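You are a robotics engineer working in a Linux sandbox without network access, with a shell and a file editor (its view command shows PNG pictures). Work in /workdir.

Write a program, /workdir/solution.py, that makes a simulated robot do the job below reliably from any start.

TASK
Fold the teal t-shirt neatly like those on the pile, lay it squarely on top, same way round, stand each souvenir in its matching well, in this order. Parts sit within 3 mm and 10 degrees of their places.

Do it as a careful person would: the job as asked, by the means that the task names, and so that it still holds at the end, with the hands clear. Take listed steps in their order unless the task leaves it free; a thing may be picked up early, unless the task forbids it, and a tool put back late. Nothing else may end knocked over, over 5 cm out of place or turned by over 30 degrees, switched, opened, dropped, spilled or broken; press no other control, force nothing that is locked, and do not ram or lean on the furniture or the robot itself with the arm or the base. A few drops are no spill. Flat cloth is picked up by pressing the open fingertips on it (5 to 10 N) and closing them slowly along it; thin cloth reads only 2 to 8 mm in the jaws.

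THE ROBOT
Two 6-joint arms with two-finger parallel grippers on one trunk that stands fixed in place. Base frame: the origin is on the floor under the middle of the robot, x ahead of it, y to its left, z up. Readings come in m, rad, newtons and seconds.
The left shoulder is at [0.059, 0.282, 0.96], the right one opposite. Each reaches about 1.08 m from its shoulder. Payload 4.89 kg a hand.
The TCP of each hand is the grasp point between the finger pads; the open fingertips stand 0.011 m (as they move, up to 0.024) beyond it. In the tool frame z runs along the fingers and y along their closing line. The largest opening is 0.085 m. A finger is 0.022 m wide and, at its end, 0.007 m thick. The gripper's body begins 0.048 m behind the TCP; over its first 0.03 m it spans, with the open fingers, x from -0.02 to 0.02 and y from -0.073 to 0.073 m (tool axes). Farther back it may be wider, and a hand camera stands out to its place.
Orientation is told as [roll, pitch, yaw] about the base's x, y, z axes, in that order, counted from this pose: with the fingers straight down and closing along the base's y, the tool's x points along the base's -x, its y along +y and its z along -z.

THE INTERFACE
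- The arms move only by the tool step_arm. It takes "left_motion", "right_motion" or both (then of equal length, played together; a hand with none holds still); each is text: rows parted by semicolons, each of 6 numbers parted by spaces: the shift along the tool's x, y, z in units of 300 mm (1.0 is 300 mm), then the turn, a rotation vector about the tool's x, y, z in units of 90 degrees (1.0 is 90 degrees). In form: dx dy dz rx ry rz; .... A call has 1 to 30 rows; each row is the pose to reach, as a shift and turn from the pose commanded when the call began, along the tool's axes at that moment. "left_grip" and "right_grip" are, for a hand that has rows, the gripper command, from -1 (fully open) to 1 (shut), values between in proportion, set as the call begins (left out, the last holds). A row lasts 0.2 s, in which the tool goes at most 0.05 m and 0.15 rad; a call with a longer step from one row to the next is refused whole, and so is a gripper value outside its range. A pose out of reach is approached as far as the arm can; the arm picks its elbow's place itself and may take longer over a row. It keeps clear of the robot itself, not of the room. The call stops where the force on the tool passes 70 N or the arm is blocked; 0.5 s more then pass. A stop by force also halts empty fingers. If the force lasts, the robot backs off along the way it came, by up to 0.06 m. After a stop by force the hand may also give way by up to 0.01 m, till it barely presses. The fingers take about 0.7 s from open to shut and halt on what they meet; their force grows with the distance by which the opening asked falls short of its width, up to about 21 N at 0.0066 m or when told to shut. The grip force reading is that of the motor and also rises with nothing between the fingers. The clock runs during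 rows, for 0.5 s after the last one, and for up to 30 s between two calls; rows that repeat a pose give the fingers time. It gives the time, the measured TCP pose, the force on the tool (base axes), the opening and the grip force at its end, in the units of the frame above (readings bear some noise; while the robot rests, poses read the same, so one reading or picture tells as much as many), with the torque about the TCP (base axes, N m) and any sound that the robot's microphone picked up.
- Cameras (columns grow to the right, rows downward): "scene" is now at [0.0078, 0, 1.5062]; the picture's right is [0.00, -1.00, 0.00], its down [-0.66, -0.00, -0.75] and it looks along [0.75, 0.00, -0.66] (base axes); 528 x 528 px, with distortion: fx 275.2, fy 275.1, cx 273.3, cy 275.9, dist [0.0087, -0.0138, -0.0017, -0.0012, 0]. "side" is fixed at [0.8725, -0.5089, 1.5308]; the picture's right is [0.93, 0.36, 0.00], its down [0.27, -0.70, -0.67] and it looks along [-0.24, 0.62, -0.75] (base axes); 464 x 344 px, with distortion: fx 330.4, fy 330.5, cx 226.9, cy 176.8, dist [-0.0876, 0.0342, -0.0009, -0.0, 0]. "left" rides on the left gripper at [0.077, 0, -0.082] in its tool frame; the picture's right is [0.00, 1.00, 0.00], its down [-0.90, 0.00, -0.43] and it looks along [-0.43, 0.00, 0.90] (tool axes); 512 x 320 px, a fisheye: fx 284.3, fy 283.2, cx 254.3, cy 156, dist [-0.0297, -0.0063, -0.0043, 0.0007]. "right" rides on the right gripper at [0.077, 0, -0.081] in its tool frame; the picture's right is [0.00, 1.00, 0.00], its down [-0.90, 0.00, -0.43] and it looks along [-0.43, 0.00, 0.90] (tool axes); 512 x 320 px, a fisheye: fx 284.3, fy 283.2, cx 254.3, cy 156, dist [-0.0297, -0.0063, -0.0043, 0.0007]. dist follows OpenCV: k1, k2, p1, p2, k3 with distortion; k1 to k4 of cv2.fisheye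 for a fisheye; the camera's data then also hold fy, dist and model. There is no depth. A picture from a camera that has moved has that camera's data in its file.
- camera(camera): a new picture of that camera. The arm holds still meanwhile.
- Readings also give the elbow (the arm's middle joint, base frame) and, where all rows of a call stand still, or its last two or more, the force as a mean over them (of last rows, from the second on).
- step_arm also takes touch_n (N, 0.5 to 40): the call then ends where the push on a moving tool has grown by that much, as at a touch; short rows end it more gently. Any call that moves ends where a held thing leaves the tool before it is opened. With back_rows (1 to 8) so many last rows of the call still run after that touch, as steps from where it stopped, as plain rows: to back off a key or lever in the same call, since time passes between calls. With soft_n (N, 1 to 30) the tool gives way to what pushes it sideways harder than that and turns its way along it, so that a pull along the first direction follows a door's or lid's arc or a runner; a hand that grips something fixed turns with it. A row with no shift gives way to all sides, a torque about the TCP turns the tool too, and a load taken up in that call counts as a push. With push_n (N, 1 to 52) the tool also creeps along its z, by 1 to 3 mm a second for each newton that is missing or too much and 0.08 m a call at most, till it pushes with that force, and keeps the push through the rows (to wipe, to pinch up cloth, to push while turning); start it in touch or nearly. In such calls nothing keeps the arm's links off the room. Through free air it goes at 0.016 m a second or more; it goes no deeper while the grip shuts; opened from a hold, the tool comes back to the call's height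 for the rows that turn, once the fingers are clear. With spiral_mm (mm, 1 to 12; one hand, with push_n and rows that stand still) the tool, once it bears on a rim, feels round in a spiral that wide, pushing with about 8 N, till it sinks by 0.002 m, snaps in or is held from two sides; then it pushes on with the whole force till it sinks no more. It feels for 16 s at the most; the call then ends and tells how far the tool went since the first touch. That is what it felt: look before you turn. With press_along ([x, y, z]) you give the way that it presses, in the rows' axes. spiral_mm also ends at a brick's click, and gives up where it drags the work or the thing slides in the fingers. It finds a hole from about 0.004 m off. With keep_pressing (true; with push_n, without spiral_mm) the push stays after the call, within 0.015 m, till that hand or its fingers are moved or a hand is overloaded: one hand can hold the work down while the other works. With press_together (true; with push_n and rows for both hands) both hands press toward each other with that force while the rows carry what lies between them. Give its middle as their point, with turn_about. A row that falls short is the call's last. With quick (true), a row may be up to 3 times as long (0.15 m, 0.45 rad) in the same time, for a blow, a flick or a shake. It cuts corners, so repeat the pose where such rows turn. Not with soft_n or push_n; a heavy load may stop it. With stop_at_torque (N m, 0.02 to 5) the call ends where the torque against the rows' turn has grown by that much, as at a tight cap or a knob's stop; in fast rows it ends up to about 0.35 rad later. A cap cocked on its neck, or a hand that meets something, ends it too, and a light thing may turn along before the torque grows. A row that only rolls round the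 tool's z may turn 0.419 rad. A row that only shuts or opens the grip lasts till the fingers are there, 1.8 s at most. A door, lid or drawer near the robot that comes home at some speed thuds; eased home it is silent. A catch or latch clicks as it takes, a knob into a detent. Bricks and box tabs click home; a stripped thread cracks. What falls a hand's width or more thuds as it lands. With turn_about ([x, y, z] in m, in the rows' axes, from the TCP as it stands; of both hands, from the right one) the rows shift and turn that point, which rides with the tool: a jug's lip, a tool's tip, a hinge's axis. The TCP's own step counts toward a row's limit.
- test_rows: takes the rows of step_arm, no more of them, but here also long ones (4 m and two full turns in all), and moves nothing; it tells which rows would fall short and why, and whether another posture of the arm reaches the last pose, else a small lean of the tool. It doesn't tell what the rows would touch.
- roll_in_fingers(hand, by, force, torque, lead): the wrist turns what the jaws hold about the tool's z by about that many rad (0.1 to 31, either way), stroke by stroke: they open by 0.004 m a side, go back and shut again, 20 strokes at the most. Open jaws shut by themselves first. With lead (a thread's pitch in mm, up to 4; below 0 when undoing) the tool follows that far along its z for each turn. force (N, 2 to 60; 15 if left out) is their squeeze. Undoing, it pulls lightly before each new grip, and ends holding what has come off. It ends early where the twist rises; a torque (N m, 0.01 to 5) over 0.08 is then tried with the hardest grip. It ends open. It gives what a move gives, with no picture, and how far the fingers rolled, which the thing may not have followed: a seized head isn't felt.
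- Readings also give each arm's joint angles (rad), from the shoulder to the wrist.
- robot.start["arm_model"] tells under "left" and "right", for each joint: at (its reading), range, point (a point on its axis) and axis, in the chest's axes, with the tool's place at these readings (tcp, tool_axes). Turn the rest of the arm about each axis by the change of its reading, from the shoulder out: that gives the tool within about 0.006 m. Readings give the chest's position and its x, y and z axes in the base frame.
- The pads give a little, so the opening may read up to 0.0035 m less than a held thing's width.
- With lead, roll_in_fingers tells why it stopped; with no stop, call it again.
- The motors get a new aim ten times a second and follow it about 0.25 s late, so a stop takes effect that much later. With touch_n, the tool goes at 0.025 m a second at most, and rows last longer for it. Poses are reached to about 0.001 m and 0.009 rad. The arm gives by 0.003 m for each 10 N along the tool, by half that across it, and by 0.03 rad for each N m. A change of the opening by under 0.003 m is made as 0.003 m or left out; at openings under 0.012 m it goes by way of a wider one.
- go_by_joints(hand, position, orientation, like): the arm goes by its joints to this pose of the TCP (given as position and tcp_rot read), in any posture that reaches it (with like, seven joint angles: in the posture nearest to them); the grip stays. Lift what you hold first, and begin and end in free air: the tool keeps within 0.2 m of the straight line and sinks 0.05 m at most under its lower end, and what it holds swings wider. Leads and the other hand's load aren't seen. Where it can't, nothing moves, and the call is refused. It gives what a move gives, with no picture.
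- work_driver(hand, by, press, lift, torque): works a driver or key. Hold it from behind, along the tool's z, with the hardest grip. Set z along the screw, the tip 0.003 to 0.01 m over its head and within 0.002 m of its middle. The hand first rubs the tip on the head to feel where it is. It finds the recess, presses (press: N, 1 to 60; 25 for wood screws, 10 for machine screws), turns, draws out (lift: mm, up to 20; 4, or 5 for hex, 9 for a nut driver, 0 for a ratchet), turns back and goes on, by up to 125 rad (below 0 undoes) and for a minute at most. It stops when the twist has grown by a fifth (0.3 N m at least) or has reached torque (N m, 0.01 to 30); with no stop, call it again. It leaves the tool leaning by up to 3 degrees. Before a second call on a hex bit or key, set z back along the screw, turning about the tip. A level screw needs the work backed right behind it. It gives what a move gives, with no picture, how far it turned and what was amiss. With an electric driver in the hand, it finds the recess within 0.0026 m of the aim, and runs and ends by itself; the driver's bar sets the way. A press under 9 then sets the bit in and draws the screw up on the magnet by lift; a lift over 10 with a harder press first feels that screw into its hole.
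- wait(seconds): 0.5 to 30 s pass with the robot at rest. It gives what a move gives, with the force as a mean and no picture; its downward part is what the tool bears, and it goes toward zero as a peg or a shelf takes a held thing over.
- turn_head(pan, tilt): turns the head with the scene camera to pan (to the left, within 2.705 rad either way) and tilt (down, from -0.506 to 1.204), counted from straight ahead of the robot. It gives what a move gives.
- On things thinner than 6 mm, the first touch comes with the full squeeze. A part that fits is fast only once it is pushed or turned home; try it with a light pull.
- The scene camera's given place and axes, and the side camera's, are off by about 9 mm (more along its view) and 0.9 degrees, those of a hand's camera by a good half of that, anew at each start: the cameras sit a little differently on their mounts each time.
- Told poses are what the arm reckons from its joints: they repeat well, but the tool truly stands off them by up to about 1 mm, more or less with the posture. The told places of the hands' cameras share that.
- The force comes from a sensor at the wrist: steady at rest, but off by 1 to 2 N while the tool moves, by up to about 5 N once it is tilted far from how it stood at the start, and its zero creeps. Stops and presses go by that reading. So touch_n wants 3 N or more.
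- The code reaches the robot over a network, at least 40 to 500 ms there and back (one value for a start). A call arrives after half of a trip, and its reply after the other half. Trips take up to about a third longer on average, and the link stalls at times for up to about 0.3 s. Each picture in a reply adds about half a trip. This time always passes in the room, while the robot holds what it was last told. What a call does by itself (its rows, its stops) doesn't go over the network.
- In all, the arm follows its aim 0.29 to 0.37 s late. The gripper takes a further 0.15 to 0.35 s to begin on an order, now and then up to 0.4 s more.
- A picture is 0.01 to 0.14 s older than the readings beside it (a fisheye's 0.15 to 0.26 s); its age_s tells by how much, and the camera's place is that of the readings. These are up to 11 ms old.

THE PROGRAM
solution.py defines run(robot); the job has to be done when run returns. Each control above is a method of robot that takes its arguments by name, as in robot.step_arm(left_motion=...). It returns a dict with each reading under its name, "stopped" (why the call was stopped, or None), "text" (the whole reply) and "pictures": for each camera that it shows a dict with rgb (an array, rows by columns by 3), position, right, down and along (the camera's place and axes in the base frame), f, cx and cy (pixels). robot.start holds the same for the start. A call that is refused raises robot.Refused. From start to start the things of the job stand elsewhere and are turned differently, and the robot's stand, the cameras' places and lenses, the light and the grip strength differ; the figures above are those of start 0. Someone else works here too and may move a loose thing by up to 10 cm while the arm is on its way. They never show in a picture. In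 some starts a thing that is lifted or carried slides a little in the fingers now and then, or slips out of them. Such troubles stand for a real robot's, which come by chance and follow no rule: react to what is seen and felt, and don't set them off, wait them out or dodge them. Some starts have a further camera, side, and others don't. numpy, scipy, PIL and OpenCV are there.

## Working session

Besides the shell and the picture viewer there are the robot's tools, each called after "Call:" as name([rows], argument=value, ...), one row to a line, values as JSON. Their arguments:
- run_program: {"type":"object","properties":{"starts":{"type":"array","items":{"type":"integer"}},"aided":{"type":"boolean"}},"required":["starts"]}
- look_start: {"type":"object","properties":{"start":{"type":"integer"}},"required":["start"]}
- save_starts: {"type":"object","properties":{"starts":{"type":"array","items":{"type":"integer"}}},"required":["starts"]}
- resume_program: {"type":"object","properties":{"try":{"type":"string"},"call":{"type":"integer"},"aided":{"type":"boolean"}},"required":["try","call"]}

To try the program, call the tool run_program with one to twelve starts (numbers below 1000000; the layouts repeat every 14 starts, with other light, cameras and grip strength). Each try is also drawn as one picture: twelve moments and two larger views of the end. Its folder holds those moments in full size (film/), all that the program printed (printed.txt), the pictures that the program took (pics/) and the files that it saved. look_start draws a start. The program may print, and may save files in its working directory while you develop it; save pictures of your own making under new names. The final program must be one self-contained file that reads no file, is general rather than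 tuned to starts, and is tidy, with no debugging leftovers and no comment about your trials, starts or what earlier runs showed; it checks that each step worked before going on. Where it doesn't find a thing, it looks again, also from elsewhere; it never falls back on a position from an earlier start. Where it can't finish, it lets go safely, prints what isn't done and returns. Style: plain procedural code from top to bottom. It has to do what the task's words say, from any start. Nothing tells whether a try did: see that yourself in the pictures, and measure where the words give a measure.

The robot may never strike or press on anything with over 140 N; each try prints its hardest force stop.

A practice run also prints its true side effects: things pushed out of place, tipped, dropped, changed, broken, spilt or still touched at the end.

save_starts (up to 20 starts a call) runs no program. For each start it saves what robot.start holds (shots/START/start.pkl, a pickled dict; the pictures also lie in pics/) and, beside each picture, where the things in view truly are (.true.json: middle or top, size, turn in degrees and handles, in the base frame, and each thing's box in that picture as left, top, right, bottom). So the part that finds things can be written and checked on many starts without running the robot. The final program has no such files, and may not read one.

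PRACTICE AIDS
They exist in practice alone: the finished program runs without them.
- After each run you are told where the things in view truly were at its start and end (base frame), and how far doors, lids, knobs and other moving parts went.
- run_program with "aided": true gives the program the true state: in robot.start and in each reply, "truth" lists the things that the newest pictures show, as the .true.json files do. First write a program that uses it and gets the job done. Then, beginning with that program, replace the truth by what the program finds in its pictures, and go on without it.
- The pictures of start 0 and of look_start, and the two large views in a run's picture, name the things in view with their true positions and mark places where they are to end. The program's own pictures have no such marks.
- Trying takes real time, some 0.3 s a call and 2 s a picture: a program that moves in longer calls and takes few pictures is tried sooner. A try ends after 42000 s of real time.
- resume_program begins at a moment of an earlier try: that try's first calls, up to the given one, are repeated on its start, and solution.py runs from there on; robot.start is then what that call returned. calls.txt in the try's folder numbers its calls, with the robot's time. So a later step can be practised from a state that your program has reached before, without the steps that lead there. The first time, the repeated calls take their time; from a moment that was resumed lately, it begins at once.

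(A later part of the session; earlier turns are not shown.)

Call:
run_program(starts=[0,1,2,3,4,5,6,7,9,11,12,13], aided=true)

```text
start 0: the program ran to its end; ended at 348 s after 173 calls; force stops 0; side effects: od pile was pushed out of place; picture: runs/012_start0/film.png
truly, at the start (base frame, m): teal t-shirt middle [0.744, -0.255, 0.766], its own corners (two of the hem, then the upper outer ends) [[0.692, -0.284, 0.746], [0.713, -0.235, 0.742], [0.758, -0.288, 0.741], [0.727, -0.11, 0.747]], the middle of its top edge [0.78, -0.213, 0.742], 20% lying open; souvenir stand middle [0.896, 0.136, 0.747], turned -163.0 degrees; white souvenir pawn middle [0.691, 0.142, 0.762], turned -91.0 degrees; yellow souvenir cube middle [0.836, 0.264, 0.752], turned 6.0 degrees; red souvenir house middle [0.809, 0.013, 0.758], turned -1.0 degrees; purple souvenir tower middle [0.677, 0.294, 0.767], turned 101.0 degrees; orange souvenir vase middle [0.708, -0.007, 0.763], turned 61.0 degrees
truly, at the end (base frame, m): teal t-shirt middle [0.745, -0.256, 0.765], its own corners (two of the hem, then the upper outer ends) [[0.692, -0.284, 0.746], [0.714, -0.235, 0.742], [0.758, -0.288, 0.741], [0.728, -0.111, 0.748]], the middle of its top edge [0.781, -0.213, 0.742], 20% lying open; souvenir stand middle [0.893, 0.134, 0.747], turned -163.0 degrees; white souvenir pawn middle [0.928, 0.097, 0.77], turned -75.0 degrees; yellow souvenir cube middle [0.884, 0.084, 0.76], turned 17.0 degrees; red souvenir house middle [0.893, 0.134, 0.766], turned 17.0 degrees; purple souvenir tower middle [0.902, 0.184, 0.775], turned -74.0 degrees; orange souvenir vase middle [0.857, 0.171, 0.771], turned 92.0 degrees
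seated ['house', 'cube', 'vase', 'pawn', 'tower'] 347.9

start 1: the program ran to its end; ended at 277 s after 152 calls; force stops 0; side effects: od pile was pushed out of place; picture: runs/012_start1/film.png
truly, at the start (base frame, m): teal t-shirt middle [0.861, -0.228, 0.766], its own corners (two of the hem, then the upper outer ends) [[0.818, -0.27, 0.746], [0.825, -0.217, 0.742], [0.882, -0.255, 0.741], [0.804, -0.094, 0.747]], the middle of its top edge [0.883, -0.177, 0.742], 20% lying open; souvenir stand middle [0.885, 0.235, 0.747], turned -54.0 degrees; white souvenir pawn middle [0.821, 0.095, 0.762], turned 174.0 degrees; yellow souvenir cube middle [0.729, 0.234, 0.752], turned 75.0 degrees; red souvenir house middle [1.028, -0.001, 0.758], turned 112.0 degrees; purple souvenir tower middle [0.764, -0.145, 0.767], turned 67.0 degrees; orange souvenir vase middle [0.749, -0.033, 0.763], turned 11.0 degrees
truly, at the end (base frame, m): teal t-shirt middle [0.861, -0.228, 0.766], its own corners (two of the hem, then the upper outer ends) [[0.818, -0.27, 0.746], [0.825, -0.217, 0.742], [0.882, -0.255, 0.741], [0.804, -0.093, 0.747]], the middle of its top edge [0.883, -0.177, 0.742], 20% lying open; souvenir stand middle [0.881, 0.235, 0.747], turned -55.0 degrees; white souvenir pawn middle [0.905, 0.279, 0.77], turned 163.0 degrees; yellow souvenir cube middle [0.932, 0.241, 0.76], turned 35.0 degrees; red souvenir house middle [0.881, 0.235, 0.766], turned 125.0 degrees; purple souvenir tower middle [0.832, 0.228, 0.775], turned 36.0 degrees; orange souvenir vase middle [0.858, 0.189, 0.771], turned -4.0 degrees
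seated ['house', 'cube', 'vase', 'pawn', 'tower'] 277.0

start 2: the program ran to its end; ended at 300 s after 166 calls; force stops 0; side effects: od pile was pushed out of place; picture: runs/012_start2/film.png
truly, at the start (base frame, m): teal t-shirt middle [0.873, -0.325, 0.766], its own corners (two of the hem, then the upper outer ends) [[0.825, -0.36, 0.746], [0.84, -0.308, 0.742], [0.891, -0.355, 0.741], [0.838, -0.183, 0.747]], the middle of its top edge [0.904, -0.278, 0.742], 20% lying open; souvenir stand middle [0.934, 0.164, 0.747], turned -143.0 degrees; white souvenir pawn middle [0.77, -0.024, 0.762], turned -117.0 degrees; yellow souvenir cube middle [0.857, -0.127, 0.752], turned 142.0 degrees; red souvenir house middle [0.676, 0.246, 0.758], turned -102.0 degrees; purple souvenir tower middle [0.791, 0.022, 0.767], turned -4.0 degrees; orange souvenir vase middle [0.773, 0.111, 0.763], turned -160.0 degrees
truly, at the end (base frame, m): teal t-shirt middle [0.873, -0.325, 0.766], its own corners (two of the hem, then the upper outer ends) [[0.825, -0.36, 0.746], [0.84, -0.308, 0.742], [0.891, -0.355, 0.741], [0.838, -0.183, 0.747]], the middle of its top edge [0.904, -0.278, 0.742], 20% lying open; souvenir stand middle [0.934, 0.165, 0.747], turned -143.0 degrees; white souvenir pawn middle [0.979, 0.143, 0.77], turned 3.0 degrees; yellow souvenir cube middle [0.942, 0.115, 0.76], turned 127.0 degrees; red souvenir house middle [0.934, 0.165, 0.766], turned -142.0 degrees; purple souvenir tower middle [0.924, 0.214, 0.775], turned 37.0 degrees; orange souvenir vase middle [0.887, 0.186, 0.771], turned -160.0 degrees
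seated ['house', 'cube', 'vase', 'pawn', 'tower'] 299.5

start 3: the program ran to its end; ended at 257 s after 162 calls; force stops 0; side effects: od pile was pushed out of place; picture: runs/012_start3/film.png
truly, at the start (base frame, m): teal t-shirt middle [0.753, -0.377, 0.766], its own corners (two of the hem, then the upper outer ends) [[0.693, -0.38, 0.746], [0.734, -0.345, 0.742], [0.75, -0.412, 0.741], [0.801, -0.239, 0.747]], the middle of its top edge [0.804, -0.355, 0.742], 20% lying open; souvenir stand middle [0.933, 0.16, 0.747], turned -130.0 degrees; white souvenir pawn middle [0.686, 0.164, 0.762], turned -30.0 degrees; yellow souvenir cube middle [0.819, -0.02, 0.752], turned 137.0 degrees; red souvenir house middle [0.707, 0.067, 0.758], turned -5.0 degrees; purple souvenir tower middle [0.745, 0.243, 0.767], turned 96.0 degrees; orange souvenir vase middle [0.723, -0.155, 0.763], turned -95.0 degrees
truly, at the end (base frame, m): teal t-shirt middle [0.753, -0.377, 0.766], its own corners (two of the hem, then the upper outer ends) [[0.693, -0.38, 0.746], [0.734, -0.345, 0.742], [0.75, -0.412, 0.741], [0.801, -0.239, 0.747]], the middle of its top edge [0.804, -0.355, 0.742], 21% lying open; souvenir stand middle [0.93, 0.163, 0.747], turned -128.0 degrees; white souvenir pawn middle [0.98, 0.153, 0.77], turned 20.0 degrees; yellow souvenir cube middle [0.952, 0.117, 0.76], turned 142.0 degrees; red souvenir house middle [0.931, 0.163, 0.766], turned 53.0 degrees; purple souvenir tower middle [0.909, 0.209, 0.775], turned -38.0 degrees; orange souvenir vase middle [0.881, 0.172, 0.771], turned 132.0 degrees
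seated ['house', 'cube', 'vase', 'pawn', 'tower'] 256.6

start 4: the program ran to its end; ended at 269 s after 179 calls; force stops 0; side effects: od pile was pushed out of place; picture: runs/012_start4/film.png
truly, at the start (base frame, m): teal t-shirt middle [0.742, -0.218, 0.766], its own corners (two of the hem, then the upper outer ends) [[0.685, -0.236, 0.746], [0.716, -0.192, 0.742], [0.748, -0.253, 0.741], [0.755, -0.073, 0.747]], the middle of its top edge [0.786, -0.184, 0.742], 20% lying open; souvenir stand middle [0.774, 0.062, 0.747], turned 11.0 degrees; white souvenir pawn middle [0.856, 0.294, 0.762], turned 96.0 degrees; yellow souvenir cube middle [0.687, 0.196, 0.752], turned -104.0 degrees; red souvenir house middle [0.925, 0.181, 0.758], turned -4.0 degrees; purple souvenir tower middle [0.923, -0.034, 0.767], turned -161.0 degrees; orange souvenir vase middle [0.614, 0.033, 0.763], turned 38.0 degrees
truly, at the end (base frame, m): teal t-shirt middle [0.742, -0.218, 0.766], its own corners (two of the hem, then the upper outer ends) [[0.685, -0.236, 0.746], [0.716, -0.192, 0.742], [0.748, -0.253, 0.741], [0.755, -0.073, 0.747]], the middle of its top edge [0.786, -0.184, 0.742], 20% lying open; souvenir stand middle [0.773, 0.058, 0.747], turned 11.0 degrees; white souvenir pawn middle [0.742, 0.098, 0.77], turned 114.0 degrees; yellow souvenir cube middle [0.787, 0.106, 0.76], turned -79.0 degrees; red souvenir house middle [0.772, 0.058, 0.766], turned -169.0 degrees; purple souvenir tower middle [0.759, 0.01, 0.775], turned -79.0 degrees; orange souvenir vase middle [0.804, 0.019, 0.771], turned 52.0 degrees
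seated ['house', 'cube', 'vase', 'pawn', 'tower'] 269.5

start 5: the program ran to its end; ended at 253 s after 162 calls; force stops 0; side effects: od pile was pushed out of place; picture: runs/012_start5/film.png
truly, at the start (base frame, m): teal t-shirt middle [0.836, -0.254, 0.766], its own corners (two of the hem, then the upper outer ends) [[0.779, -0.273, 0.746], [0.809, -0.228, 0.742], [0.843, -0.288, 0.741], [0.846, -0.109, 0.747]], the middle of its top edge [0.879, -0.219, 0.742], 21% lying open; souvenir stand middle [0.927, 0.188, 0.747], turned -145.0 degrees; white souvenir pawn middle [0.689, 0.013, 0.762], turned -130.0 degrees; yellow souvenir cube middle [0.709, 0.223, 0.752], turned 115.0 degrees; red souvenir house middle [0.786, 0.151, 0.758], turned -64.0 degrees; purple souvenir tower middle [0.72, 0.13, 0.767], turned -17.0 degrees; orange souvenir vase middle [0.65, 0.092, 0.763], turned 89.0 degrees
truly, at the end (base frame, m): teal t-shirt middle [0.836, -0.254, 0.766], its own corners (two of the hem, then the upper outer ends) [[0.779, -0.273, 0.746], [0.809, -0.228, 0.742], [0.843, -0.288, 0.741], [0.846, -0.109, 0.747]], the middle of its top edge [0.879, -0.219, 0.742], 21% lying open; souvenir stand middle [0.926, 0.19, 0.747], turned -145.0 degrees; white souvenir pawn middle [0.97, 0.166, 0.77], turned -89.0 degrees; yellow souvenir cube middle [0.933, 0.14, 0.76], turned 126.0 degrees; red souvenir house middle [0.926, 0.189, 0.766], turned -144.0 degrees; purple souvenir tower middle [0.918, 0.239, 0.775], turned 36.0 degrees; orange souvenir vase middle [0.881, 0.212, 0.771], turned 75.0 degrees
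seated ['house', 'cube', 'vase', 'pawn', 'tower'] 253.2

start 6: the program ran to its end; ended at 267 s after 169 calls; force stops 0; side effects: od pile was pushed out of place; picture: runs/012_start6/film.png
truly, at the start (base frame, m): teal t-shirt middle [0.754, -0.257, 0.766], its own corners (two of the hem, then the upper outer ends) [[0.713, -0.301, 0.746], [0.719, -0.247, 0.742], [0.777, -0.284, 0.741], [0.695, -0.124, 0.747]], the middle of its top edge [0.776, -0.206, 0.742], 20% lying open; souvenir stand middle [0.897, 0.117, 0.747], turned 65.0 degrees; white souvenir pawn middle [0.736, 0.244, 0.762], turned -51.0 degrees; yellow souvenir cube middle [0.808, 0.228, 0.752], turned 91.0 degrees; red souvenir house middle [0.641, 0.013, 0.758], turned -78.0 degrees; purple souvenir tower middle [0.657, 0.287, 0.767], turned -132.0 degrees; orange souvenir vase middle [0.642, 0.14, 0.763], turned 129.0 degrees
truly, at the end (base frame, m): teal t-shirt middle [0.754, -0.257, 0.766], its own corners (two of the hem, then the upper outer ends) [[0.713, -0.301, 0.746], [0.719, -0.247, 0.742], [0.777, -0.284, 0.741], [0.695, -0.124, 0.747]], the middle of its top edge [0.776, -0.206, 0.742], 20% lying open; souvenir stand middle [0.896, 0.117, 0.747], turned 65.0 degrees; white souvenir pawn middle [0.846, 0.115, 0.77], turned 70.0 degrees; yellow souvenir cube middle [0.866, 0.157, 0.76], turned 65.0 degrees; red souvenir house middle [0.896, 0.117, 0.766], turned -115.0 degrees; purple souvenir tower middle [0.927, 0.078, 0.775], turned 66.0 degrees; orange souvenir vase middle [0.946, 0.119, 0.771], turned 167.0 degrees
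seated ['house', 'cube', 'vase', 'pawn', 'tower'] 267.3

start 7: the program ran to its end; ended at 209 s after 142 calls; force stops 0; side effects: none; picture: runs/012_start7/film.png
truly, at the start (base frame, m): teal t-shirt middle [0.835, -0.301, 0.766], its own corners (two of the hem, then the upper outer ends) [[0.785, -0.334, 0.746], [0.802, -0.283, 0.742], [0.851, -0.332, 0.741], [0.805, -0.158, 0.747]], the middle of its top edge [0.867, -0.255, 0.742], 20% lying open; souvenir stand middle [0.894, 0.064, 0.747], turned 99.0 degrees; white souvenir pawn middle [0.864, -0.193, 0.762], turned -167.0 degrees; yellow souvenir cube middle [0.727, 0.041, 0.752], turned 64.0 degrees; red souvenir house middle [0.684, 0.149, 0.758], turned -83.0 degrees; purple souvenir tower middle [0.738, 0.204, 0.767], turned 44.0 degrees; orange souvenir vase middle [0.753, -0.107, 0.763], turned -84.0 degrees
truly, at the end (base frame, m): teal t-shirt middle [0.835, -0.301, 0.766], its own corners (two of the hem, then the upper outer ends) [[0.785, -0.334, 0.746], [0.802, -0.283, 0.742], [0.851, -0.332, 0.741], [0.805, -0.158, 0.747]], the middle of its top edge [0.867, -0.255, 0.742], 20% lying open; souvenir stand middle [0.898, 0.066, 0.747], turned 98.0 degrees; white souvenir pawn middle [0.857, 0.038, 0.77], turned -105.0 degrees; yellow souvenir cube middle [0.85, 0.084, 0.76], turned 99.0 degrees; red souvenir house middle [0.899, 0.066, 0.766], turned -82.0 degrees; purple souvenir tower middle [0.945, 0.051, 0.775], turned 98.0 degrees; orange souvenir vase middle [0.939, 0.096, 0.771], turned 53.0 degrees
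seated ['house', 'cube', 'vase', 'pawn', 'tower'] 208.8

start 9: the program ran to its end; ended at 248 s after 152 calls; force stops 0; side effects: od pile was pushed out of place; picture: runs/012_start9/film.png
truly, at the start (base frame, m): teal t-shirt middle [0.826, -0.127, 0.766], its own corners (two of the hem, then the upper outer ends) [[0.766, -0.125, 0.746], [0.81, -0.094, 0.742], [0.821, -0.162, 0.741], [0.886, 0.006, 0.747]], the middle of its top edge [0.879, -0.109, 0.742], 20% lying open; souvenir stand middle [0.845, 0.183, 0.747], turned -108.0 degrees; white souvenir pawn middle [0.733, 0.337, 0.762], turned -16.0 degrees; yellow souvenir cube middle [0.638, 0.005, 0.752], turned -35.0 degrees; red souvenir house middle [0.721, 0.276, 0.758], turned -120.0 degrees; purple souvenir tower middle [0.63, 0.242, 0.767], turned 35.0 degrees; orange souvenir vase middle [0.826, 0.339, 0.763], turned -170.0 degrees; folded teal t-shirt middle [0.854, -0.488, 0.771], turned -58.0 degrees
truly, at the end (base frame, m): teal t-shirt middle [0.826, -0.127, 0.766], its own corners (two of the hem, then the upper outer ends) [[0.766, -0.125, 0.746], [0.81, -0.094, 0.742], [0.821, -0.162, 0.741], [0.886, 0.006, 0.747]], the middle of its top edge [0.879, -0.109, 0.742], 20% lying open; souvenir stand middle [0.846, 0.183, 0.747], turned -108.0 degrees; white souvenir pawn middle [0.895, 0.19, 0.77], turned -44.0 degrees; yellow souvenir cube middle [0.881, 0.147, 0.76], turned -18.0 degrees; red souvenir house middle [0.846, 0.183, 0.766], turned -108.0 degrees; purple souvenir tower middle [0.809, 0.219, 0.775], turned 161.0 degrees; orange souvenir vase middle [0.795, 0.174, 0.771], turned -160.0 degrees
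seated ['house', 'cube', 'vase', 'pawn', 'tower'] 247.8

start 11: the program ran to its end; ended at 480 s after 272 calls; force stops 0; side effects: none; picture: runs/012_start11/film.png
truly, at the start (base frame, m): teal t-shirt middle [0.748, -0.418, 0.766], its own corners (two of the hem, then the upper outer ends) [[0.689, -0.425, 0.746], [0.727, -0.387, 0.742], [0.749, -0.453, 0.741], [0.787, -0.277, 0.747]], the middle of its top edge [0.798, -0.392, 0.742], 21% lying open; souvenir stand middle [0.858, -0.077, 0.747], turned 115.0 degrees; white souvenir pawn middle [0.664, 0.009, 0.762], turned -45.0 degrees; yellow souvenir cube middle [1.024, 0.005, 0.752], turned -155.0 degrees; red souvenir house middle [0.732, -0.113, 0.758], turned -95.0 degrees; purple souvenir tower middle [0.612, -0.113, 0.767], turned -46.0 degrees; orange souvenir vase middle [0.806, 0.099, 0.763], turned 23.0 degrees; folded teal t-shirt middle [0.812, -0.707, 0.771], turned -77.0 degrees
truly, at the end (base frame, m): teal t-shirt middle [0.748, -0.418, 0.766], its own corners (two of the hem, then the upper outer ends) [[0.689, -0.425, 0.746], [0.727, -0.387, 0.742], [0.749, -0.453, 0.741], [0.787, -0.277, 0.747]], the middle of its top edge [0.798, -0.392, 0.742], 21% lying open; souvenir stand middle [0.839, -0.085, 0.747], turned 112.0 degrees; white souvenir pawn middle [0.806, -0.121, 0.77], turned -48.0 degrees; yellow souvenir cube middle [0.788, -0.08, 0.76], turned -158.0 degrees; red souvenir house middle [0.838, -0.084, 0.766], turned -68.0 degrees; purple souvenir tower middle [0.89, -0.088, 0.775], turned -67.0 degrees; orange souvenir vase middle [0.626, 0.329, 0.752], turned 100.0 degrees
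the vase is not in its well
seated ['house', 'cube', 'pawn', 'tower'] 480.1

start 12: the program ran to its end; ended at 181 s after 128 calls; force stops 0; side effects: none; picture: runs/012_start12/film.png
truly, at the start (base frame, m): teal t-shirt middle [0.767, -0.253, 0.766], its own corners (two of the hem, then the upper outer ends) [[0.714, -0.283, 0.746], [0.735, -0.233, 0.742], [0.78, -0.285, 0.741], [0.748, -0.108, 0.747]], the middle of its top edge [0.802, -0.21, 0.742], 20% lying open; souvenir stand middle [0.92, 0.2, 0.747], turned -39.0 degrees; white souvenir pawn middle [0.876, 0.046, 0.762], turned -68.0 degrees; yellow souvenir cube middle [0.681, 0.136, 0.752], turned -98.0 degrees; red souvenir house middle [0.647, 0.21, 0.758], turned -144.0 degrees; purple souvenir tower middle [0.702, 0.182, 0.767], turned -83.0 degrees; orange souvenir vase middle [0.755, 0.185, 0.763], turned 159.0 degrees
truly, at the end (base frame, m): teal t-shirt middle [0.767, -0.253, 0.766], its own corners (two of the hem, then the upper outer ends) [[0.714, -0.283, 0.746], [0.735, -0.233, 0.742], [0.78, -0.285, 0.741], [0.748, -0.108, 0.747]], the middle of its top edge [0.802, -0.21, 0.742], 20% lying open; souvenir stand middle [0.918, 0.2, 0.747], turned -38.0 degrees; white souvenir pawn middle [0.929, 0.25, 0.77], turned -77.0 degrees; yellow souvenir cube middle [0.964, 0.221, 0.76], turned -39.0 degrees; red souvenir house middle [0.69, 0.226, 0.752], turned 148.0 degrees; purple souvenir tower middle [0.872, 0.179, 0.775], turned -38.0 degrees; orange souvenir vase middle [0.909, 0.15, 0.771], turned -152.0 degrees; folded teal t-shirt middle [0.772, -0.625, 0.771], turned -78.0 degrees; folded teal t-shirt middle [0.786, -0.624, 0.75], turned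 -81.0 degrees
the house is not in its well
seated ['cube', 'vase', 'pawn', 'tower'] 180.6

start 13: the program ran to its end; ended at 244 s after 165 calls; force stops 0; side effects: od pile was pushed out of place; picture: runs/012_start13/film.png
truly, at the start (base frame, m): teal t-shirt middle [0.72, -0.195, 0.766], its own corners (two of the hem, then the upper outer ends) [[0.668, -0.224, 0.746], [0.689, -0.175, 0.742], [0.734, -0.228, 0.741], [0.703, -0.05, 0.747]], the middle of its top edge [0.756, -0.153, 0.742], 20% lying open; souvenir stand middle [0.918, 0.205, 0.747], turned 13.0 degrees; white souvenir pawn middle [0.794, 0.245, 0.762], turned 153.0 degrees; yellow souvenir cube middle [0.721, 0.106, 0.752], turned 10.0 degrees; red souvenir house middle [0.714, 0.003, 0.758], turned -34.0 degrees; purple souvenir tower middle [0.788, 0.05, 0.767], turned -107.0 degrees; orange souvenir vase middle [0.707, 0.22, 0.763], turned 45.0 degrees
truly, at the end (base frame, m): teal t-shirt middle [0.72, -0.195, 0.766], its own corners (two of the hem, then the upper outer ends) [[0.668, -0.224, 0.746], [0.689, -0.175, 0.742], [0.734, -0.228, 0.741], [0.703, -0.05, 0.747]], the middle of its top edge [0.756, -0.153, 0.742], 20% lying open; souvenir stand middle [0.917, 0.205, 0.747], turned 13.0 degrees; white souvenir pawn middle [0.886, 0.244, 0.77], turned 166.0 degrees; yellow souvenir cube middle [0.93, 0.254, 0.76], turned 13.0 degrees; red souvenir house middle [0.918, 0.205, 0.766], turned 13.0 degrees; purple souvenir tower middle [0.905, 0.157, 0.775], turned -76.0 degrees; orange souvenir vase middle [0.952, 0.166, 0.771], turned 87.0 degrees
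seated ['house', 'cube', 'vase', 'pawn', 'tower'] 243.6
```

```bash
cd /workdir && ls src dev runs | head -120 && wc -l src/*.py
```

```text
dev:
build.sh
clear0.py
cloth0.py
exp1.py
exp2.py
exp3.py
fake.py
fold0.py
lib.py
load.py
main_rigid.py
mk.sh
multi.py
show.py
t1.py
t10.py
t11.py
t12.py
t13.py
t14.py
t15.py
t16.py
t17.py
t18.py
t19.py
t2.py
t20.py
t21.py
t22.py
t23.py
t3.py
t4.py
t5.py
t6.py
t7.py
t8.py
t9.py
top.py

runs:
002_start8
003_start8
004_start8
005_start11
005_start12
005_start8
005_start9
006_start0
006_start1
006_start10
006_start11
006_start2
006_start3
006_start4
006_start5
006_start6
006_start7
006_start8
006_start9
007_start4
008_start6
009_start8
010_start0
010_start1
010_start10
010_start11
010_start2
010_start3
010_start4
010_start5
010_start6
010_start7
010_start8
010_start9
011_start0
011_start1
011_start10
011_start11
011_start2
011_start3
011_start4
011_start5
011_start6
011_start7
011_start8
011_start9
012_start0
012_start1
012_start11
012_start12
012_start13
012_start2
012_start3
012_start4
012_start5
012_start6
012_start7
012_start9

src:
a_base.py
b_vision.py
c_things.py
d_carry.py
e_pile.py
z_dev.py
  229 src/a_base.py
  175 src/b_vision.py
  219 src/c_things.py
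  396 src/d_carry.py
  105 src/e_pile.py
   34 src/z_dev.py
 1158 total
```

```bash
cd /workdir && cat src/a_base.py src/b_vision.py
```

```text
"""Fold the teal t-shirt, lay it on the pile and stand the souvenirs in their wells.

The middle of the table is cleared first. The shirt is opened out by its corners, laid face down
and folded with both hands. The pile is slid within reach of both hands for the packet, then pile
and stand go back where they were and the souvenirs are set into their wells.
"""
from itertools import product

import cv2
import numpy as np
from scipy.spatial.transform import Rotation

HANDS = ('left', 'right')
OTHER = {'left': 'right', 'right': 'left'}
SIDE = {'left': 1, 'right': -1}
AHEAD, LEFT, UP = np.eye(3)
FINGERS_DOWN = np.diag([-1.0, 1.0, -1.0])
WIDE = 0.085
TABLE = 0.74

state = {}


class Setback(Exception):
    """A step did not work out."""


# ---------------------------------------------------------------- geometry

def vec(*values):
    return np.array(values, float)


def unit(v):
    return np.asarray(v, float) / max(np.linalg.norm(v), 1e-12)


def dist(a, b):
    """Distance as seen from above."""
    return float(np.hypot(a[0] - b[0], a[1] - b[1]))


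def level(p, z):
    return vec(p[0], p[1], z)


def heading(angle):
    return vec(np.cos(angle), np.sin(angle), 0)


def bearing(v):
    return float(np.arctan2(v[1], v[0]))


def wrap(angle, period=2 * np.pi):
    return (angle + period / 2) % period - period / 2


def spin(rotvec):
    return Rotation.from_rotvec(np.asarray(rotvec, float)).as_matrix()


def angle_between(a, b):
    return Rotation.from_matrix(a.T @ b).magnitude()


def down(yaw=0.0, tilt=0.0, roll=0.0):
    """Tool axes with the fingers down, tilted toward the heading `yaw` and closing across it."""
    return Rotation.from_euler('xyz', [roll, -tilt, yaw]).as_matrix() @ FINGERS_DOWN


def blend(a, b, share):
    turn = Rotation.from_matrix(a[1].T @ b[1]).as_rotvec()
    return a[0] + (b[0] - a[0]) * share, a[1] @ spin(turn * share)


def tip_depth(opening):
    """How far the fingertips stand beyond the TCP."""
    return np.sqrt(0.0572 ** 2 - (opening / 2 - 0.0054) ** 2) - 0.0328


def tips_at(point, axes, opening=0.0):
    """The tool pose that puts the fingertips at a point."""
    return np.asarray(point, float) - axes[:, 2] * tip_depth(opening), axes


# ---------------------------------------------------------------- reach

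def arm_base(hand):
    return vec(0.06, 0.42 * SIDE[hand], 0.96)


def outward(hand, p):
    return bearing(np.asarray(p) - arm_base(hand))


def posture(hand, p, axes):
    """Stretch of the two long links, the three wrist angles and the height of the forearm's end, with the elbow up."""
    s, z = -SIDE[hand], axes[:, 2]
    wrist = np.asarray(p) - 0.242 * z - arm_base(hand)
    swing = bearing(wrist) - np.arcsin(np.clip(s * 0.134 / np.hypot(wrist[0], wrist[1]), -1, 1))
    u, v = heading(swing), heading(swing + np.pi / 2)
    link = unit(np.cross(z, v))
    x, y = (wrist - 0.1 * link) @ u, wrist[2] - 0.1 * link[2]
    stretch = np.hypot(x, y)
    elbow = np.arccos(np.clip((stretch ** 2 - 0.425 ** 2 - 0.392 ** 2) / (2 * 0.425 * 0.392), -1, 1))
    shoulder = np.arctan2(x, y) - np.arctan2(0.392 * np.sin(elbow), 0.425 + 0.392 * np.cos(elbow))
    pitch = shoulder + elbow + np.arctan2(link[2], link @ u)
    roll = s * np.arctan2(np.cross(link, -axes[:, 0]) @ z, link @ -axes[:, 0])
    return stretch, pitch, np.arccos(np.clip(s * z @ v, -1, 1)), roll, y + arm_base(hand)[2]


def reachable(hand, p, axes, limit=0.806):
    stretch, pitch, bend, roll, forearm = posture(hand, p, axes)
    joints_allow = -1.05 < pitch < 4.65 and 0.3 < bend < 2.84 and abs(roll) < 2.95
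    return 0.2 < stretch < limit and joints_allow and forearm > TABLE + 0.11


def raised(hand, pose, z):
    """The pose lifted toward the height z as far as the arm reaches."""
    for height in np.arange(z, pose[0][2], -0.01):
        if posture(hand, level(pose[0], height), pose[1])[0] < 0.809:
            return level(pose[0], height), pose[1]
    return pose


def least_tilt(hand, tip, yaw, rise=0.04):
    """The least tilt toward the heading `yaw` with which the fingertips reach a place, or None."""
    for tilt in np.arange(0, 0.8, 0.04):
        if reachable(hand, *tips_at(tip + UP * rise, down(yaw, tilt))):
            return tilt
    return None


# ---------------------------------------------------------------- motion

def call(control, **arguments):
    reply = getattr(state['robot'], control)(**arguments)
    if 'left_position' in reply:
        state['reading'] = reply
    return reply


def measured(hand):
    roll, pitch, yaw = state['reading'][hand + '_tcp_rot']
    return np.array(state['reading'][hand + '_position']), down(yaw, -pitch, roll)


def opening(hand):
    return state['reading'][hand + '_grip_width']


def force(hand):
    return np.array(state['reading'][hand + '_force'])


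def aim(hand):
    """The pose that the hand was last sent to."""
    return state['aim'][hand]


def play(paths, grips=None, **options):
    """One call of step_arm through the given poses. Tells whether it ran to its end."""
    for hand, path in paths.items():
        origin, axes = aim(hand)
        rows = [np.r_[axes.T @ (p - origin) / 0.3, Rotation.from_matrix(axes.T @ r).as_rotvec() / (np.pi / 2)]
                for p, r in path]
        options[hand + '_motion'] = ';'.join(' '.join('%.5f' % value for value in row) for row in rows)
        if grips and hand in grips:
            options[hand + '_grip'] = float(np.clip(1 - 2 * grips[hand] / WIDE, -1, 1))
    reply = call('step_arm', **options)
    done = not reply['stopped']
    for hand, path in paths.items():
        here = measured(hand)
        there = np.linalg.norm(here[0] - path[-1][0]) < 0.007 and angle_between(here[1], path[-1][1]) < 0.04
        state['aim'][hand] = path[-1] if there and not reply['stopped'] and 'push_n' not in options else here
        done = done and (there or 'push_n' in options)
    check_reply(reply, paths, done)  #D
    return done


def move(ways, speed=0.2, turn=0.7, grips=None, settle=0, **options):
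    """Move hands together through poses (hand -> pose or list of poses), in m/s and rad/s."""
    ways = {hand: way if isinstance(way, list) else [way] for hand, way in ways.items()}
    paths = {hand: [aim(hand)] for hand in ways}
    for goals in zip(*ways.values()):
        legs = [(paths[hand][-1], goal) for hand, goal in zip(ways, goals)]
        seconds = max(max(np.linalg.norm(b[0] - a[0]) / speed, angle_between(a[1], b[1]) / turn) for a, b in legs)
        rows = int(np.ceil(seconds / 0.2 - 1e-4))
        for hand, (a, b) in zip(ways, legs):
            paths[hand] += [blend(a, b, (k + 1) / rows) for k in range(rows)]
    paths = {hand: (path[1:] or path) + path[-1:] * settle for hand, path in paths.items()}
    if speed > 0.24 or turn > 0.74:
        options['quick'] = True
    for first in range(0, len(next(iter(paths.values()))), 30):
        if not play({hand: path[first:first + 30] for hand, path in paths.items()}, grips, **options):
            return False
        grips = None
    return True


def grip(grips, rows=3):
    return play({hand: [aim(hand)] * rows for hand in grips}, grips)


def travel(goals, height=0.86, grips=None, speed=0.35, settle=0):
    """Take hands to poses by going up, across and down, never rolling a wrist through its stop."""
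    ways = {}
    for hand, goal in goals.items():
        start, end = raised(hand, aim(hand), height), raised(hand, goal, height)
        middle = blend(start, end, 0.5)
        rolls = [posture(hand, *blend(start, end, s))[3] for s in np.linspace(0, 1, 12)]
        if np.abs(np.diff(rolls)).max() > 2.0:
            middle = middle[0], middle[1] @ spin(UP * np.pi)
        ways[hand] = [start, within_reach(hand, middle), end, goal]
    return move(ways, speed, 1.3, grips, settle)


def within_reach(hand, pose):
    """The pose drawn back toward the arm's base until the arm reaches it."""
    p, axes = pose
    while posture(hand, p, axes)[0] > 0.81 and dist(p, arm_base(hand)) > 0.5:
        p = p - heading(outward(hand, p)) * 0.01
    return p, axes


def rest_pose(hand):
    return vec(0.55, 0.42 * SIDE[hand], 1.03), down()


# ---------------------------------------------------------------- cameras

def photo(camera):
    """A new picture, with a hand camera's place corrected and the colours prepared."""
    picture = dict(call('camera', camera=camera)['pictures'][camera])
    keep(camera, picture)  #D
    return prepared(camera, picture, measured(camera) if camera in HANDS else None)


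def prepared(camera, picture, tool):
    picture['axes'] = np.c_[picture['right'], picture['down'], picture['along']]
    picture['tool'] = tool
    if camera in state['mount']:
        picture = remounted(picture, state['mount'][camera])
    logs = np.log(cv2.GaussianBlur(picture['rgb'].astype(np.float32), (0, 0), 0.8) + 6)
    red, blue, light = logs[..., 0] - logs[..., 1], logs[..., 2] - logs[..., 1], logs[..., 1]
    table = (blue < -0.3) & (blue > -0.85) & (red > -0.05) & (red < 0.3) & (light > 4.2)
    if table.sum() > 3000 or camera not in state['table_colour']:
        state['table_colour'][camera] = [np.median(channel[table]) for channel in (red, blue, light)]
    picture['red'], picture['blue'], picture['light'] = (
        channel - base for channel, base in zip((red, blue, light), state['table_colour'][camera]))
    return picture


def remounted(picture, error):
    """The picture's data with the camera shifted and turned on its hand."""
    tool = picture['tool'][1]
    return dict(picture, position=picture['position'] + tool @ error[:3], axes=spin(tool @ error[3:]) @ picture['axes'])


def project(picture, points):
    """Pixels of points."""
    x, y, z = np.moveaxis((np.asarray(points, float) - picture['position']) @ picture['axes'], -1, 0)
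    k = picture['dist']
    if picture['model'] == 'fisheye':
        r = np.maximum(np.hypot(x, y), 1e-9)
        t = np.minimum(np.arctan2(r, z), 1.5)
        scale = t * np.polyval([k[3], k[2], k[1], k[0], 1], t * t) / r
        u, v = x * scale, y * scale
    else:
        x, y = x / np.maximum(z, 1e-3), y / np.maximum(z, 1e-3)
        r2 = np.minimum(x * x + y * y, 3.0)
        scale = np.polyval([k[4], k[1], k[0], 1], r2)
        u = x * scale + 2 * k[2] * x * y + k[3] * (r2 + 2 * x * x)
        v = y * scale + k[2] * (r2 + 2 * y * y) + 2 * k[3] * x * y
    return np.stack([picture['f'] * u + picture['cx'], picture['fy'] * v + picture['cy']], -1)


def rays(picture, pixels):
    """Directions of view of pixels."""
    pixels = np.asarray(pixels, float).reshape(-1, 2)
    flat = (pixels - [picture['cx'], picture['cy']]) / [picture['f'], picture['fy']]
    k = np.asarray(picture['dist'], float)
    if picture['model'] == 'fisheye':
        t = r = np.maximum(np.linalg.norm(flat, axis=1), 1e-9)
        for _ in range(8):
            t = r / np.polyval([k[3], k[2], k[1], k[0], 1], t * t)
        local = np.c_[flat * (np.sin(t) / r)[:, None], np.cos(t)]
    else:
        local = np.c_[cv2.undistortPoints(flat[:, None], np.eye(3), k)[:, 0], np.ones(len(flat))]
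        local /= np.linalg.norm(local, axis=1)[:, None]
    return local @ picture['axes'].T


def on_level(picture, pixels, z):
    """Where the pixels' rays meet the level plane at the height z."""
    d = rays(picture, pixels)
    return picture['position'] + d * ((z - picture['position'][2]) / np.minimum(d[:, 2], -1e-3))[:, None]


def sample(image, pixels, outside=0.0):
    """Image values at an array of pixel places."""
    flat = pixels.reshape(-1, pixels.shape[-2], 2).astype(np.float32)
    values = cv2.remap(image.astype(np.float32), flat, None, cv2.INTER_LINEAR, borderValue=outside)
    return values.reshape(pixels.shape[:-1])


def blobs(mask, least):
    """The connected patches of a mask, largest first."""
    count, labels, stats, _ = cv2.connectedComponentsWithStats(mask.astype(np.uint8), connectivity=4)
    order = sorted(range(1, count), key=lambda i: -stats[i, 4])
    return [labels == i for i in order if stats[i, 4] >= least]


def morph(mask, operation, size):
    kernel = cv2.getStructuringElement(cv2.MORPH_ELLIPSE, (size, size))
    return cv2.morphologyEx(mask.astype(np.uint8), operation, kernel) > 0


def at_border(mask):
    return mask[[0, -1]].any() or mask[:, [0, -1]].any()


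def pixels_of(mask):
    return np.argwhere(mask)[:, ::-1].astype(float)


def solve(misses, start, guess, spread, tolerance, rounds=4):
    """Robust least squares: parameters near `guess` (by `spread`) that make the misses small."""
    values = np.array(start, float)
    for _ in range(rounds):
        miss = misses(values)
        slopes = np.stack([(misses(values + step) - miss) * 100 for step in np.diag(spread) / 100], axis=1)
        weighted = slopes.T / (1 + (miss / tolerance) ** 2)
        values -= spread * np.linalg.solve(weighted @ slopes + np.eye(len(values)),
                                           weighted @ miss + (values - guess) / spread)
    return values


def normals_of(points, onward):
    """Unit normals in the picture, to the left of the way from `points` to `onward`."""
    along = (onward - points) / np.linalg.norm(onward - points, axis=1)[:, None]
    return along[:, ::-1] * [1, -1]


def edge_fit(image, outline, start, guess, spread, reaches, least):
    """Move an outline onto the image's edges.

    outline(values) gives pixels on the edges and pixels a little onward, with the light side to the left.
    Returns the values and, for each point of the outline, whether it lies on an edge.
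    """
    values = start
    for reach in reaches:
        points, onward = outline(values)
        normals = normals_of(points, onward)
        steps = np.arange(-reach - 1, reach + 1.01, 0.25)
        profile = sample(image, points[:, None] + normals[:, None] * steps[:, None], np.nan)
        slope, steps = np.nan_to_num(profile[:, 8:] - profile[:, :-8]), steps[4:-4]
        weight = np.maximum(slope - 0.6 * slope.max(axis=1, keepdims=True), 0)
        weight *= np.abs(steps - steps[slope.argmax(axis=1), None]) < 2.5
        edges = points + normals * (weight @ steps / np.maximum(weight.sum(axis=1), 1e-9))[:, None]
        seen = slope.max(axis=1) > least

        def misses(trial):
            return ((outline(trial)[0] - edges) * normals).sum(axis=1) * seen

        values = solve(misses, values, guess, spread, 0.4 * reach)
    return values, seen & (np.abs(misses(values)) < 1.2)


def finger_edges(gap):
    """Points on the fingertips' outline as the hand camera sees it, and points a little onward, in tool axes."""
    tip, x0, x1, points, onward = tip_depth(gap) + 0.0012, 0.0081, -0.0119, [], []
    for s in (-1, 1):
        inner, outer = s * (gap / 2 + 0.0003), s * (gap / 2 + 0.008)
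        edges = [((x1, inner, tip - 0.028), (x1, inner, tip - 0.005), 8),
                 ((x1 + 0.003, inner, tip), (x0 - 0.003, inner, tip), 8),
                 ((x0, inner + s * 0.0015, tip), (x0, outer - s * 0.0015, tip), 12),
                 ((x0, outer, tip - 0.002), (x0, outer, tip - 0.008), 4)]
        for a, b, count in edges:
            points.append(np.linspace(a, b, count))
            onward.append(points[-1] + s * unit(np.subtract(b, a)) * 0.001)
    return np.vstack(points), np.vstack(onward)


def mount_error(picture, gap):
    """How the hand camera sits off its told place, from where it sees its own fingertips."""
    p, axes = picture['tool']
    points, onward = (p + local @ axes.T for local in finger_edges(gap))
    image = cv2.GaussianBlur(picture['rgb'][..., 0].astype(np.float32), (0, 0), 0.6)

    def outline(error):
        moved = remounted(picture, error)
        return project(moved, points), project(moved, onward)

    guess, spread = np.zeros(6), vec(0.004, 0.004, 0.004, 0.004, 0.004, 0.004)
    told, side = outline(guess)[0], 2 * normals_of(*outline(guess))
    shifts = np.mgrid[-40:41, -32:33].reshape(2, -1).T[:, None]
    contrast = np.minimum(sample(image, told + side + shifts) - sample(image, told - side + shifts), 70)
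    best = contrast.reshape(len(shifts), 2, -1).sum(axis=2).argmax(axis=0)
    found = told + np.repeat(shifts[best, 0], len(told) // 2, axis=0)
    start = solve(lambda error: (outline(error)[0] - found).ravel() / 4, guess, guess, spread, 50)
    return edge_fit(image, outline, start, guess, spread, (5, 3, 2), 15)
```

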